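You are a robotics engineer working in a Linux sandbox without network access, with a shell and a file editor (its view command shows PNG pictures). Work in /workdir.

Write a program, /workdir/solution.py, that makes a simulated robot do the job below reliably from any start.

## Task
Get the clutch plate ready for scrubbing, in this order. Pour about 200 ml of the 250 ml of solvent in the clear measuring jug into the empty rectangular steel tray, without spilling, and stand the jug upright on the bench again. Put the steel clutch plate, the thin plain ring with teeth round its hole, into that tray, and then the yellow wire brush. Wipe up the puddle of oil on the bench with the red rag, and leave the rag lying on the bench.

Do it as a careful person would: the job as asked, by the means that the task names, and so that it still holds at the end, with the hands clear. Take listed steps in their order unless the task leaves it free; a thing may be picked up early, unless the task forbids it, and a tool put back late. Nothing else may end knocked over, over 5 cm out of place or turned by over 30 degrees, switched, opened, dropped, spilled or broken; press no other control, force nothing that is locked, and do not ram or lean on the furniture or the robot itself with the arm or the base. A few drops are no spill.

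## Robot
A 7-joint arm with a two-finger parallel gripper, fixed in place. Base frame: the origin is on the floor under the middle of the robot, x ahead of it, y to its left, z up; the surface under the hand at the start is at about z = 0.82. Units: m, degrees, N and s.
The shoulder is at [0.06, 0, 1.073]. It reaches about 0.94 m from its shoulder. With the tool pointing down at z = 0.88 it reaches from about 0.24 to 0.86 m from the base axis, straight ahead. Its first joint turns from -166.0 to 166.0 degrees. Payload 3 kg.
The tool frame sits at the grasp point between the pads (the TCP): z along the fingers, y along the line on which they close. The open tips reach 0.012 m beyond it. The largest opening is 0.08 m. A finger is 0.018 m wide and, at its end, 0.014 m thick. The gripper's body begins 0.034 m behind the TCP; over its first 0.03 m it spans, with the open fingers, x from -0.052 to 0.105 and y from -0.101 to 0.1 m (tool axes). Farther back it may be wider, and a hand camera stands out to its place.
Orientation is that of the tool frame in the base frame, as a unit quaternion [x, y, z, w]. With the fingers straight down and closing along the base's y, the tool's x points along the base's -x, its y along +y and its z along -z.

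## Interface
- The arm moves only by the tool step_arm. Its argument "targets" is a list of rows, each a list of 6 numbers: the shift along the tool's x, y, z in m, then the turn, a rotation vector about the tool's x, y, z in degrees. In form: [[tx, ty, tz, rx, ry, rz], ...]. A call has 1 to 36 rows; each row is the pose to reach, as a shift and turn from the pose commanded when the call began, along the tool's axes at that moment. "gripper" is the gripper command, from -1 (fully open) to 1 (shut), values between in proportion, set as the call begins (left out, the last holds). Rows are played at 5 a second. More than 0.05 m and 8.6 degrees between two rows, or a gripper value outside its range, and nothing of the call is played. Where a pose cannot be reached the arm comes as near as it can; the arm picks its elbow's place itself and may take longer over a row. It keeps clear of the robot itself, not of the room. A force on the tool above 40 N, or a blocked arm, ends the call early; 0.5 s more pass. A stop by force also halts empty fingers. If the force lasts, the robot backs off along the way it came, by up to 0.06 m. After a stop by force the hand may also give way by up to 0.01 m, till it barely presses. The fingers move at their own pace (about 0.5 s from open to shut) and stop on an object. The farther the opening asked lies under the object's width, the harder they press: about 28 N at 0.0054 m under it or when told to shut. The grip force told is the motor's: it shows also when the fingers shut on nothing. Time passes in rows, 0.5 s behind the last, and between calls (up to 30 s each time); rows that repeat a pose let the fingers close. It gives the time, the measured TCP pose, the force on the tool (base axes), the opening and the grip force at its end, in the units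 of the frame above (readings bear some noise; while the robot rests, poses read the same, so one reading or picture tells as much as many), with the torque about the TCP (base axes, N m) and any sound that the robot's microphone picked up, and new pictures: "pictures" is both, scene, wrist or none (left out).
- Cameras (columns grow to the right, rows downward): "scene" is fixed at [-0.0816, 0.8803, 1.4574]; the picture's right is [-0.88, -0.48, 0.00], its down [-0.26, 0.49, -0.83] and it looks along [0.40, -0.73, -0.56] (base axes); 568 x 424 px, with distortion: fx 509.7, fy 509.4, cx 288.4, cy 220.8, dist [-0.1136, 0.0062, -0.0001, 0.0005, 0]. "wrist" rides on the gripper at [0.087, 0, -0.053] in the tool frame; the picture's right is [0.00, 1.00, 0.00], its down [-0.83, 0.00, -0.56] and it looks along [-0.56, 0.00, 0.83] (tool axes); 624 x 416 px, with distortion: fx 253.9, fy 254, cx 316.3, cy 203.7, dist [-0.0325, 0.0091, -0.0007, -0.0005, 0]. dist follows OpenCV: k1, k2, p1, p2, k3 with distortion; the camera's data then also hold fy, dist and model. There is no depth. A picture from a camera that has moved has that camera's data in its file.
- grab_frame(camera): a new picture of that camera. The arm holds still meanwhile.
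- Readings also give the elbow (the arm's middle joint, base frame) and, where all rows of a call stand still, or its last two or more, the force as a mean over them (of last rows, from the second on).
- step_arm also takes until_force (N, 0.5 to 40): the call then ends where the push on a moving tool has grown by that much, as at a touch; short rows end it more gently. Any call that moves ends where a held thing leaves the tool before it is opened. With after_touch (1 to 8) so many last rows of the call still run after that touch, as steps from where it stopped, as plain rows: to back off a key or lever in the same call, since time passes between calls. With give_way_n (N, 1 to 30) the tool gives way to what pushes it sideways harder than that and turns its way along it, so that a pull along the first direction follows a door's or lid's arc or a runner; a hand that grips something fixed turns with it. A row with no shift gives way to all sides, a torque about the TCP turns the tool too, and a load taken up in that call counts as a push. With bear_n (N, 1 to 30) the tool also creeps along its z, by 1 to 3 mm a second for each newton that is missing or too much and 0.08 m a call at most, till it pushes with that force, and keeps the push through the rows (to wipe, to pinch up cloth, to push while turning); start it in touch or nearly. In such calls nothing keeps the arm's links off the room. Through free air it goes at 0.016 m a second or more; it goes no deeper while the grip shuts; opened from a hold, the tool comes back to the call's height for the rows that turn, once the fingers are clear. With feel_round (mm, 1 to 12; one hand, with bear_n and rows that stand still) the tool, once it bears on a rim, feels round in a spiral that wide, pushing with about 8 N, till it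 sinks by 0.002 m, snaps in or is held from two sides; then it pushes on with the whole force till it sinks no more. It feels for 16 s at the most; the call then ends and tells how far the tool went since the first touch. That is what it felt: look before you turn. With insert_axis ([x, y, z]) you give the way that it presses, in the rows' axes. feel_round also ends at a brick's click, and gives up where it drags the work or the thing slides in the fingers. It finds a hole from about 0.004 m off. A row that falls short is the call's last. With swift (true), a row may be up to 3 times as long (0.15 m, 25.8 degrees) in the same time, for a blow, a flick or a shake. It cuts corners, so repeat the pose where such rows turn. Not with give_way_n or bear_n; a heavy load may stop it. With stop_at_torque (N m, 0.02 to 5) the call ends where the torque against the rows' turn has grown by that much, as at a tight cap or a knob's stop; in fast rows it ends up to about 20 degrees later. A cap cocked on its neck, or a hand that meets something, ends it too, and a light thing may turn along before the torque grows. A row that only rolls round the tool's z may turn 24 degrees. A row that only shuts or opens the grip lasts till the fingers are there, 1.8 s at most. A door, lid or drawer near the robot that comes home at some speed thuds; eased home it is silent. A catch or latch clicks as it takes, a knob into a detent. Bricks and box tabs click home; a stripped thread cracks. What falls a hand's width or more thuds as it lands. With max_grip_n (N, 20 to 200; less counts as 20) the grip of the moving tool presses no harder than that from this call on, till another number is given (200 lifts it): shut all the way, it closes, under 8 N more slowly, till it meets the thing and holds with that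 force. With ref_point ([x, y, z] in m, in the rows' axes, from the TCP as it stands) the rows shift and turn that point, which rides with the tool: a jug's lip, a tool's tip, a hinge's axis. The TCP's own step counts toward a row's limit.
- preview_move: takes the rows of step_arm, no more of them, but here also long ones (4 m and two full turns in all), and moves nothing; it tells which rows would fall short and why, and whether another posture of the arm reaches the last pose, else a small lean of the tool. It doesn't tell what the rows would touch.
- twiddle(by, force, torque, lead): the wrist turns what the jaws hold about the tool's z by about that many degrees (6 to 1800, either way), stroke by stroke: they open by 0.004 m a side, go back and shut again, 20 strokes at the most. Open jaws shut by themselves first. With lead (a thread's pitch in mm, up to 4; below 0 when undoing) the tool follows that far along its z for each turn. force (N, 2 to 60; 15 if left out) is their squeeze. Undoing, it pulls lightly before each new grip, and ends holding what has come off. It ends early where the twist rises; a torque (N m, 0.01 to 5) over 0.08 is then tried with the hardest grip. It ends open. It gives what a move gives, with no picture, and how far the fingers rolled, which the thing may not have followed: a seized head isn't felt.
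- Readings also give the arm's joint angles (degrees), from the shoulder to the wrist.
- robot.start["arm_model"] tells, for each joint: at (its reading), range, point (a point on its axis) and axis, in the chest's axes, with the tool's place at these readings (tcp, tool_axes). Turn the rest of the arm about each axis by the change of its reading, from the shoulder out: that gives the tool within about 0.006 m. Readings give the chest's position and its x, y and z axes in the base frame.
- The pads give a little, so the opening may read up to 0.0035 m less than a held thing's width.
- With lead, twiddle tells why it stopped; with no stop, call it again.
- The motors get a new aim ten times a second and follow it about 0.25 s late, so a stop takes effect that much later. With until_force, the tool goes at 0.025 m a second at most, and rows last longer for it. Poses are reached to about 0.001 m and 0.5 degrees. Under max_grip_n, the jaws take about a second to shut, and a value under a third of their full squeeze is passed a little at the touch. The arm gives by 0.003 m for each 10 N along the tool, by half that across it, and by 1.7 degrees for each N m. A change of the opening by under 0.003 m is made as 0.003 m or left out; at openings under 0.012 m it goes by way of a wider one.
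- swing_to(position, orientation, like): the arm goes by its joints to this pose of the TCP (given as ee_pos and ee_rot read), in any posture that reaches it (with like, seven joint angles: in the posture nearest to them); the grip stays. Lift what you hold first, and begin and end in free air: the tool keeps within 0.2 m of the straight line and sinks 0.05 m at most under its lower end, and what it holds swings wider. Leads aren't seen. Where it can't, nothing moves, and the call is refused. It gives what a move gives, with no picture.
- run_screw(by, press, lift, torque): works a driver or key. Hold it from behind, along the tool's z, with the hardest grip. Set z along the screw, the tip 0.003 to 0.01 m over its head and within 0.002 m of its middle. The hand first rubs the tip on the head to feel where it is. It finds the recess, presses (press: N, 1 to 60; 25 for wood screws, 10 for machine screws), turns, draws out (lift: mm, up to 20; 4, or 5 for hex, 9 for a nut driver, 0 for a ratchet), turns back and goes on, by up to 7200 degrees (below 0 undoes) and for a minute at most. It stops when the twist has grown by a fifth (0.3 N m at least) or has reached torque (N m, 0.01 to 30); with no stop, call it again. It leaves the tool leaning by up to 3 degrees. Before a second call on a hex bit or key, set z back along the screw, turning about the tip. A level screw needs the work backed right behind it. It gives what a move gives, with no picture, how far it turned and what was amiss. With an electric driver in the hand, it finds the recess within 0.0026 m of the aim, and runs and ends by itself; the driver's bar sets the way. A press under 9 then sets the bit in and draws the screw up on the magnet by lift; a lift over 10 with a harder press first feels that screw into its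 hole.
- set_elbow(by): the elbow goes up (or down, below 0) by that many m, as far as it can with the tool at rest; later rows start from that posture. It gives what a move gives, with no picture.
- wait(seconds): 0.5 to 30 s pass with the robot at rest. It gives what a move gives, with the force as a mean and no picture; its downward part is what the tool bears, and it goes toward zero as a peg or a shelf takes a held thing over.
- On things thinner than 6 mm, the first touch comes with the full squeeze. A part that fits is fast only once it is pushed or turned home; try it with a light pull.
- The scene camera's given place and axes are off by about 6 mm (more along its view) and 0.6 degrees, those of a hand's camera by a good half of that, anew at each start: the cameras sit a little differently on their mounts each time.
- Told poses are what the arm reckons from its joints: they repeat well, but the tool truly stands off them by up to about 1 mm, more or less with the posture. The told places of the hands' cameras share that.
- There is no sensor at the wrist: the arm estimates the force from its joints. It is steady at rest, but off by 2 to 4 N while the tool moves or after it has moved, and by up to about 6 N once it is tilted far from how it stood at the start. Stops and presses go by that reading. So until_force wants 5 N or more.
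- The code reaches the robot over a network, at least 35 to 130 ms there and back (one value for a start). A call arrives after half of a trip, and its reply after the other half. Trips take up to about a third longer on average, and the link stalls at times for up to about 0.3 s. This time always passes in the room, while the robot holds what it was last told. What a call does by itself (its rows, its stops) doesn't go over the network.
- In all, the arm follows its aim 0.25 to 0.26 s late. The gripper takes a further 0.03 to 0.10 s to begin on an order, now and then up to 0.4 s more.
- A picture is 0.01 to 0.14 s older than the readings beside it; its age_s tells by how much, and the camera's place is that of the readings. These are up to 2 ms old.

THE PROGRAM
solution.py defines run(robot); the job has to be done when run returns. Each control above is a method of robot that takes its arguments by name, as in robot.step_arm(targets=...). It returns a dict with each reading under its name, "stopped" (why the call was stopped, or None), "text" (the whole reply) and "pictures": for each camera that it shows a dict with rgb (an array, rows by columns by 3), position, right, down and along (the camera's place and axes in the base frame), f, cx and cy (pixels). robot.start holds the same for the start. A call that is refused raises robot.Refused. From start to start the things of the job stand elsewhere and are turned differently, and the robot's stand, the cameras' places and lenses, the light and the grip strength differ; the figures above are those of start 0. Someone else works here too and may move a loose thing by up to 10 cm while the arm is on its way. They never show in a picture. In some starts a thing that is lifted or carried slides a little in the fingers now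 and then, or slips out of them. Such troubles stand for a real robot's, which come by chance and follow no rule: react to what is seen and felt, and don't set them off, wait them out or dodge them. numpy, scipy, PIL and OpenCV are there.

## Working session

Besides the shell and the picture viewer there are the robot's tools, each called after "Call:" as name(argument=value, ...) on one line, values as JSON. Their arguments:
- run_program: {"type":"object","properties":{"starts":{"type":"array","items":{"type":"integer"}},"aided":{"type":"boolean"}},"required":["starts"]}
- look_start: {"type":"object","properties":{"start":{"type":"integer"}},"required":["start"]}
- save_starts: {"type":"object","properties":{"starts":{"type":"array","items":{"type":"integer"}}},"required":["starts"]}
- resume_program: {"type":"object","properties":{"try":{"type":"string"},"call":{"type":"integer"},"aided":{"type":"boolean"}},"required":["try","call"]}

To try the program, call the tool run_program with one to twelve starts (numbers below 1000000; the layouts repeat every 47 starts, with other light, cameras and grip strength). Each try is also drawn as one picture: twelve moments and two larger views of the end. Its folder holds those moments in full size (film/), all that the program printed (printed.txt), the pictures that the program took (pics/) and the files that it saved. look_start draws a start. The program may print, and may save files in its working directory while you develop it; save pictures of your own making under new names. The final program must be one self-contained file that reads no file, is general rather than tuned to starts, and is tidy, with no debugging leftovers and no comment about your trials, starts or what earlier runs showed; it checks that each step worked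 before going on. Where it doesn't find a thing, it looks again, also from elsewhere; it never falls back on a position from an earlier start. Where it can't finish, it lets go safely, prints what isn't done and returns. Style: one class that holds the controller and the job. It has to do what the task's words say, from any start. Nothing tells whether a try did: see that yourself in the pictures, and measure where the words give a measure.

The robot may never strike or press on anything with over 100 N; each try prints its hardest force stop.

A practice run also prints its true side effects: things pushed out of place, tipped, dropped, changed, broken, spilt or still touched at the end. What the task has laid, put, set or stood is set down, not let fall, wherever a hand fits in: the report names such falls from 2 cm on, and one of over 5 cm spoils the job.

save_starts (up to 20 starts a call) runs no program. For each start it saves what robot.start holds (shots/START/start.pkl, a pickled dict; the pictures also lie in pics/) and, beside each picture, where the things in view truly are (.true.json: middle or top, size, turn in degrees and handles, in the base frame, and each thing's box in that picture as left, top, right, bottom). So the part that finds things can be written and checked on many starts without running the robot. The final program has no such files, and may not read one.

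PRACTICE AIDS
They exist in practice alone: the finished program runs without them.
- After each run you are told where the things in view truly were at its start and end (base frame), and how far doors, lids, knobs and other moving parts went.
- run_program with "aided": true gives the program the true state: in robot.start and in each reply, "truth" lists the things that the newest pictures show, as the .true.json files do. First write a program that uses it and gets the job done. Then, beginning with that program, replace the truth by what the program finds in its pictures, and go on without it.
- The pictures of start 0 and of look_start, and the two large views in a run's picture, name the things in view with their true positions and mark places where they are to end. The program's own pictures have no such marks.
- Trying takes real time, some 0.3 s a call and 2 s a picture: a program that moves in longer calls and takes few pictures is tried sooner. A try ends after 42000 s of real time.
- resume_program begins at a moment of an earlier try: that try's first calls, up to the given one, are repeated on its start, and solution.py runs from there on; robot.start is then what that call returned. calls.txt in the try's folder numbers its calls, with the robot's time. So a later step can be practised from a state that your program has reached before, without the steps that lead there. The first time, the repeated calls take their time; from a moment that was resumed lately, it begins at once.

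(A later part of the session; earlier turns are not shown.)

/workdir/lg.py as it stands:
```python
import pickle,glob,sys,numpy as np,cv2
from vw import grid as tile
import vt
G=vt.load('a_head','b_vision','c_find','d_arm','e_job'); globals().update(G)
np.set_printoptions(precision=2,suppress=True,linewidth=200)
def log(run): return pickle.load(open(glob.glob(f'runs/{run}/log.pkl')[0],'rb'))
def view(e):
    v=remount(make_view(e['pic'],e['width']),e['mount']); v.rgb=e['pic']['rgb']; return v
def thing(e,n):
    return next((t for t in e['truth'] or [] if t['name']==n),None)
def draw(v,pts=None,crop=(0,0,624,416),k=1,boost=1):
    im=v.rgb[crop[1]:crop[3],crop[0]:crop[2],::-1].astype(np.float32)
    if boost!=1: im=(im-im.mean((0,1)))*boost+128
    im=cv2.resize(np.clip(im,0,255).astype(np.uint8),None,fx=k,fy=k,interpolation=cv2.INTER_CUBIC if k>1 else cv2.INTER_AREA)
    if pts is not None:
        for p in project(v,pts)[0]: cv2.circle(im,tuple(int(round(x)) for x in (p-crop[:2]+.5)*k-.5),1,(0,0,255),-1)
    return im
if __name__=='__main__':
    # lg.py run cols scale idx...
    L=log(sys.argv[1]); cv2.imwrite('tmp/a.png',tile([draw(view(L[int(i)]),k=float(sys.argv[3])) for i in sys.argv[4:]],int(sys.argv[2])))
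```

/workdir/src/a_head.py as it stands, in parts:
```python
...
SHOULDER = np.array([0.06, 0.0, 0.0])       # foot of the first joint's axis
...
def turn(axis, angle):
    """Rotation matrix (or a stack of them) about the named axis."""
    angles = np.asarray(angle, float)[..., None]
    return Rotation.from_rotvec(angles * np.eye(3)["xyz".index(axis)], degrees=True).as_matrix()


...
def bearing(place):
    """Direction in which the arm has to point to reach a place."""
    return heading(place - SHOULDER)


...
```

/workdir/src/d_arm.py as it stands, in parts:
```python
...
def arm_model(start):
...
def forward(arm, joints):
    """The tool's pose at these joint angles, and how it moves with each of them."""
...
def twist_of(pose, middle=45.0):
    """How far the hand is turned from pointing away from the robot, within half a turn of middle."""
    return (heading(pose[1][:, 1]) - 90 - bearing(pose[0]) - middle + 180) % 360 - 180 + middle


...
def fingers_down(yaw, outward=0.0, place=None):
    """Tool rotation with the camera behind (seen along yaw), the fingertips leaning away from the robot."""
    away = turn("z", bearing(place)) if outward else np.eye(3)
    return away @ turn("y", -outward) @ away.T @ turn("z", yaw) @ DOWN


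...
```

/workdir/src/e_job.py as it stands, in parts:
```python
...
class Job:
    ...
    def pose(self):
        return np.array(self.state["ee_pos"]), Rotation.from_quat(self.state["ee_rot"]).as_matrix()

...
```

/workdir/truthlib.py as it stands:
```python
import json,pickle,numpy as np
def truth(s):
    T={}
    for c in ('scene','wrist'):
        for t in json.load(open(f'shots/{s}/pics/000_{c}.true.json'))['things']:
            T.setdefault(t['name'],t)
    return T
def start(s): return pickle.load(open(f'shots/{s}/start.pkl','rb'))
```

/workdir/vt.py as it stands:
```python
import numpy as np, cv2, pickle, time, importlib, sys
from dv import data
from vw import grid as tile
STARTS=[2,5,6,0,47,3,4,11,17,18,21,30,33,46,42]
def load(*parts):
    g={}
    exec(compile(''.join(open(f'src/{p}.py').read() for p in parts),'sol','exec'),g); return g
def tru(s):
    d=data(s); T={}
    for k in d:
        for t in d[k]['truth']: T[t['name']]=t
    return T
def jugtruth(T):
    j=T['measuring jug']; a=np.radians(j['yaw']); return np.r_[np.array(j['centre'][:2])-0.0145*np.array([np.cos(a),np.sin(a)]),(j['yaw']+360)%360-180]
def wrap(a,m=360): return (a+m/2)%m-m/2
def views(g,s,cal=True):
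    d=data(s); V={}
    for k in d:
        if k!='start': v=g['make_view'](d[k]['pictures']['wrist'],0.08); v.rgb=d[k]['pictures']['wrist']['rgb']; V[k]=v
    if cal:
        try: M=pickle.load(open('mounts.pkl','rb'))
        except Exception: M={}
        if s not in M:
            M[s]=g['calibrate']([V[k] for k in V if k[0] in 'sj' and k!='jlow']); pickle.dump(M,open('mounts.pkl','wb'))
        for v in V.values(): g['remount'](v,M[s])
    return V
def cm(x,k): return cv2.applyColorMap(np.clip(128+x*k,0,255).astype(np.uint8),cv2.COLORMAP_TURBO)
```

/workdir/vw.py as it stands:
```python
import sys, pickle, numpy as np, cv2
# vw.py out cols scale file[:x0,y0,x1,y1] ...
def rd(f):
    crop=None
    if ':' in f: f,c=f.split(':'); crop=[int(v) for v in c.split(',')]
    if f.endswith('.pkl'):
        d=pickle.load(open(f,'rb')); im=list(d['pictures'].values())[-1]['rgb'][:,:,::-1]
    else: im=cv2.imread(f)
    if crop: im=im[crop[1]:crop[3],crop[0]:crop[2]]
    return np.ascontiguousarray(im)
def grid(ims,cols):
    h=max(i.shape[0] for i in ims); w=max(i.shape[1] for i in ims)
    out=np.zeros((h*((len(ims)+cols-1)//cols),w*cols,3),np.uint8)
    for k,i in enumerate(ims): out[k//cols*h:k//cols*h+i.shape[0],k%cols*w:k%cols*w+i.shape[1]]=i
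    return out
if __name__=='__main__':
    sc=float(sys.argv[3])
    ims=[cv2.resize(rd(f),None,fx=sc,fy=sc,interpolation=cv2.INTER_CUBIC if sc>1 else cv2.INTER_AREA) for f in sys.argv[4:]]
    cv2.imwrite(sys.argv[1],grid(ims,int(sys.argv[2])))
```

View /workdir/tmp/a.png

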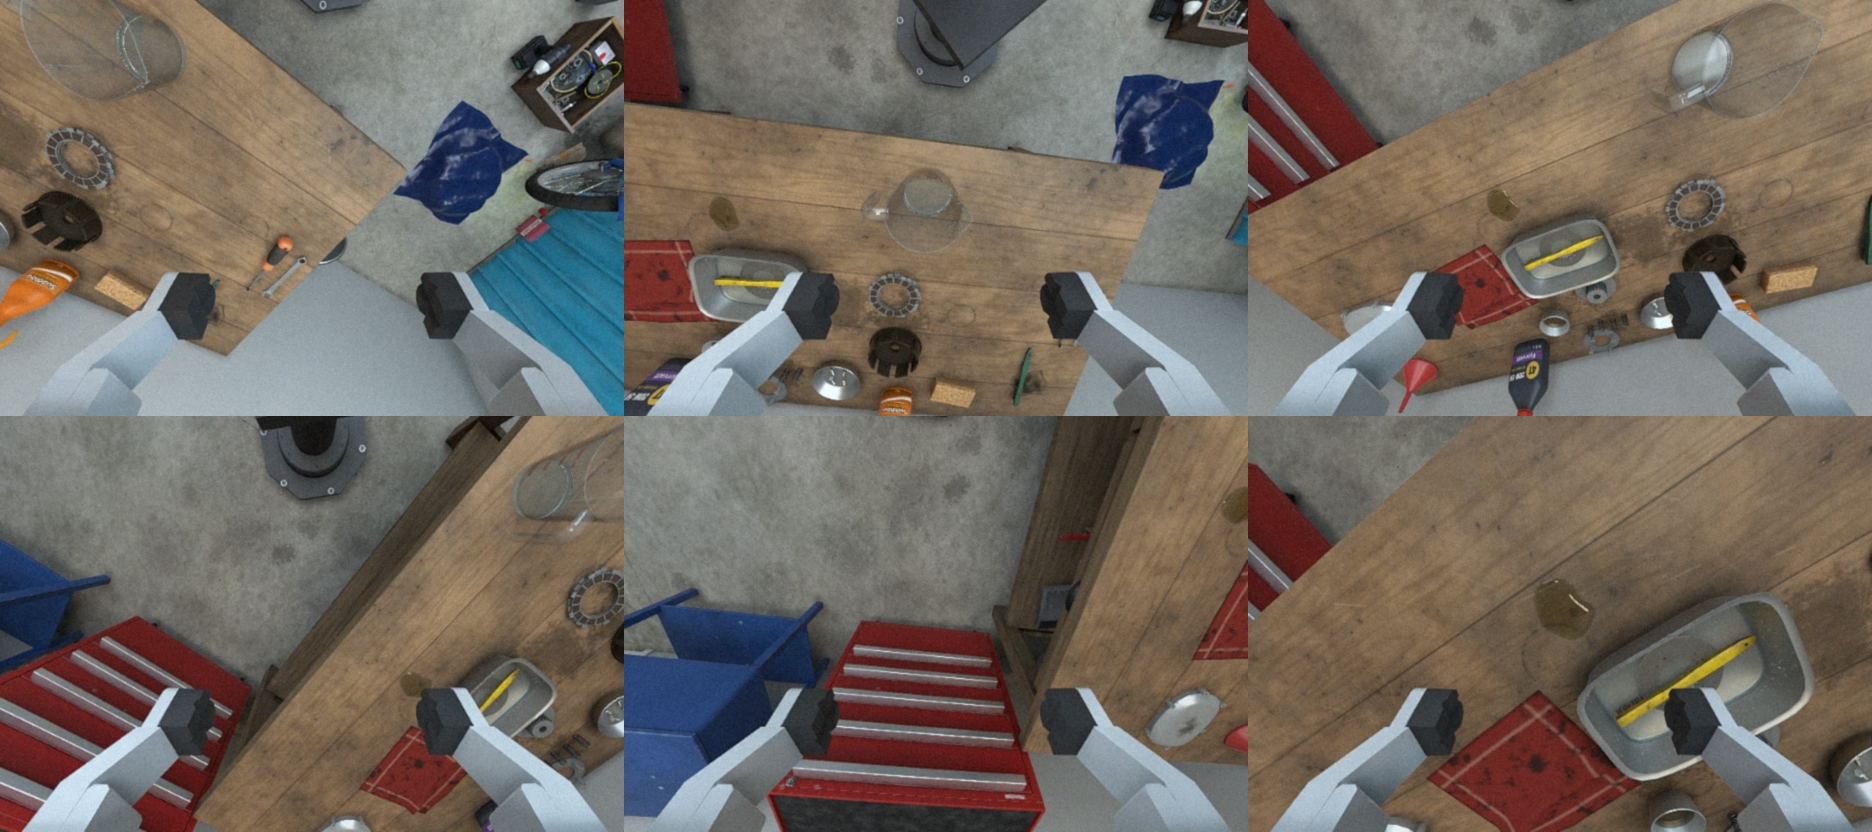

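```bash
cd /workdir && cat > t20.py <<'E'
from lg import *
import truthlib, time
st=truthlib.start(5); arm=arm_model(st)
def posture2(arm, pose):
    low, high = arm.low + [4, 4, 4, 30, 4, 4, 8], arm.high - [4, 4, 4, 1.5, 4, 4, 8]
    twist = twist_of(pose)
    for swivel in (0, 60, -60) if abs(twist - 45) > 140 or np.hypot(*(pose[0] - SHOULDER)[:2]) < 0.35 else (0,):
        joints = np.clip([bearing(pose[0]) - swivel, 10, swivel, 115, 0, 70, -twist], low, high)
        for _ in range(40):
            tcp, tool, jacobian = forward(arm, joints)
            error = np.r_[pose[0] - tcp, 0.3 * Rotation.from_matrix(pose[1] @ tool.T).as_rotvec()]
            share = (2 * joints - low - high) / (high - low)
            comfort = -0.2 * share ** 5 * [1, 1, 1, 0.2, 1, 1, 1] - 0.2 * share * [0, 0, 1, 0, 0, 0, 0]
            free = np.ones(7)
            for _ in range(2):
                inverse = (jacobian * free).T @ np.linalg.inv(jacobian * free @ jacobian.T + 1e-4 * np.eye(6))
                change = inverse @ error + (np.eye(7) - inverse @ jacobian) @ (comfort * free)
                free = free * ((abs(share) < 0.9999) | (share * change < 0))
            joints = np.clip(joints + np.degrees(change) / max(1, abs(change).max() / 0.3), low, high)
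            if abs(change).max() < 0.004:
                break
        if np.linalg.norm(error) < 0.0015:
            return joints
if __name__=='__main__':
  t=time.time()
  print('    ',*['%4d'%tw for tw in range(180,275,5)])
  for z in (.939,1.08):
   for r in (.27,.29,.32,.36,.4,.45,.5,.55,.6,.7):
    row=[]
    for tw in range(180,275,5):
        p=SHOULDER+turn('z',30)@[r,0,z]; j=posture2(arm,(p,fingers_down(30+tw))); row.append('   .' if j is None else '%4d'%j[2])
    print('%.2f'%r,*row)
  print((time.time()-t)/380)
E
python3 t20.py
```

```text
      180  185  190  195  200  205  210  215  220  225  230  235  240  245  250  255  260  265  270
0.27  -58  -58  -58  -58  -58  -58  -58  -58  -58   58   58   58   58   58   58   58   58   58   58
0.29  -31  -31  -31  -32  -36  -40  -45  -49  -52   57   53   50   45   41   37   33   31   31   31
0.32  -20  -23  -27  -31  -35  -41  -45  -51  -55 -106   56   52   46   41   35   31   27   23   20
0.36  -17  -21  -24  -28  -33  -40  -47  -53  104 -103 -103   55   48   40   33   29   25   21   17
0.40  -12  -15  -19  -22  -26  -35  -47  -59  100 -100 -100   62   49   35   27   22   19   15   12
0.45   -1   -2   -3   -5   -7  -36   95   95   95  -96  -95  -95  -95   36    8    5    4    2    1
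0.50    0    0    0    1    3   48   69   87   88  -89  -88  -87  -68  -48   -3   -1    0    0    0
0.55    7   10   13   17   20   28   45   71   77  -79  -76  -67  -43  -27  -20  -16  -13  -10   -7
0.60   13   16   20   24   28   38   49   59   66  -69  -63  -56  -48  -37  -28  -24  -20  -16  -13
0.70   16   20   24   28   32   38   42   47   51  -58  -51  -47  -42  -37  -31  -27  -24  -20  -16
0.27  -19  -22  -25  -28  -30  -33  -36  -37  -39   41   40   38   36   34   31   28   25   22   20
0.29  -20  -23  -26  -29  -31  -35  -38  -40  -42   44   43   41   39   35   32   29   26   23   20
0.32  -20  -23  -26  -29  -33  -37  -40  -43  -46   48   47   44   41   38   33   30   26   23   20
0.36  -19  -22  -26  -30  -34  -39  -43  -47  -50   53   51   49   44   39   34   30   26   23   19
0.40  -17  -21  -24  -28  -33  -39  -46  -51  -55 -119   56   53   48   41   33   29   25   21   18
0.45  -12  -15  -19  -22  -26  -37  -48  -59  114 -114 -114   60   51   38   27   23   19   16   12
0.50   -3   -5   -7  -10  -13  -28  -50  107  107 -108 -108 -108   50   28   13   10    7    5    3
0.55    0    0    0    0    0   96   97   98   99 -100 -100  -99  -98  -97    0    0    0    0    0
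0.60    2    4    6    8   11   32   56   79   86  -89  -85  -69  -56  -32  -11   -8   -6   -4   -2
0.70   12   15   19   23   27   34   40   48   62  -76  -62  -48  -40  -34  -27  -23  -19  -15  -12
0.005878349981809917
```

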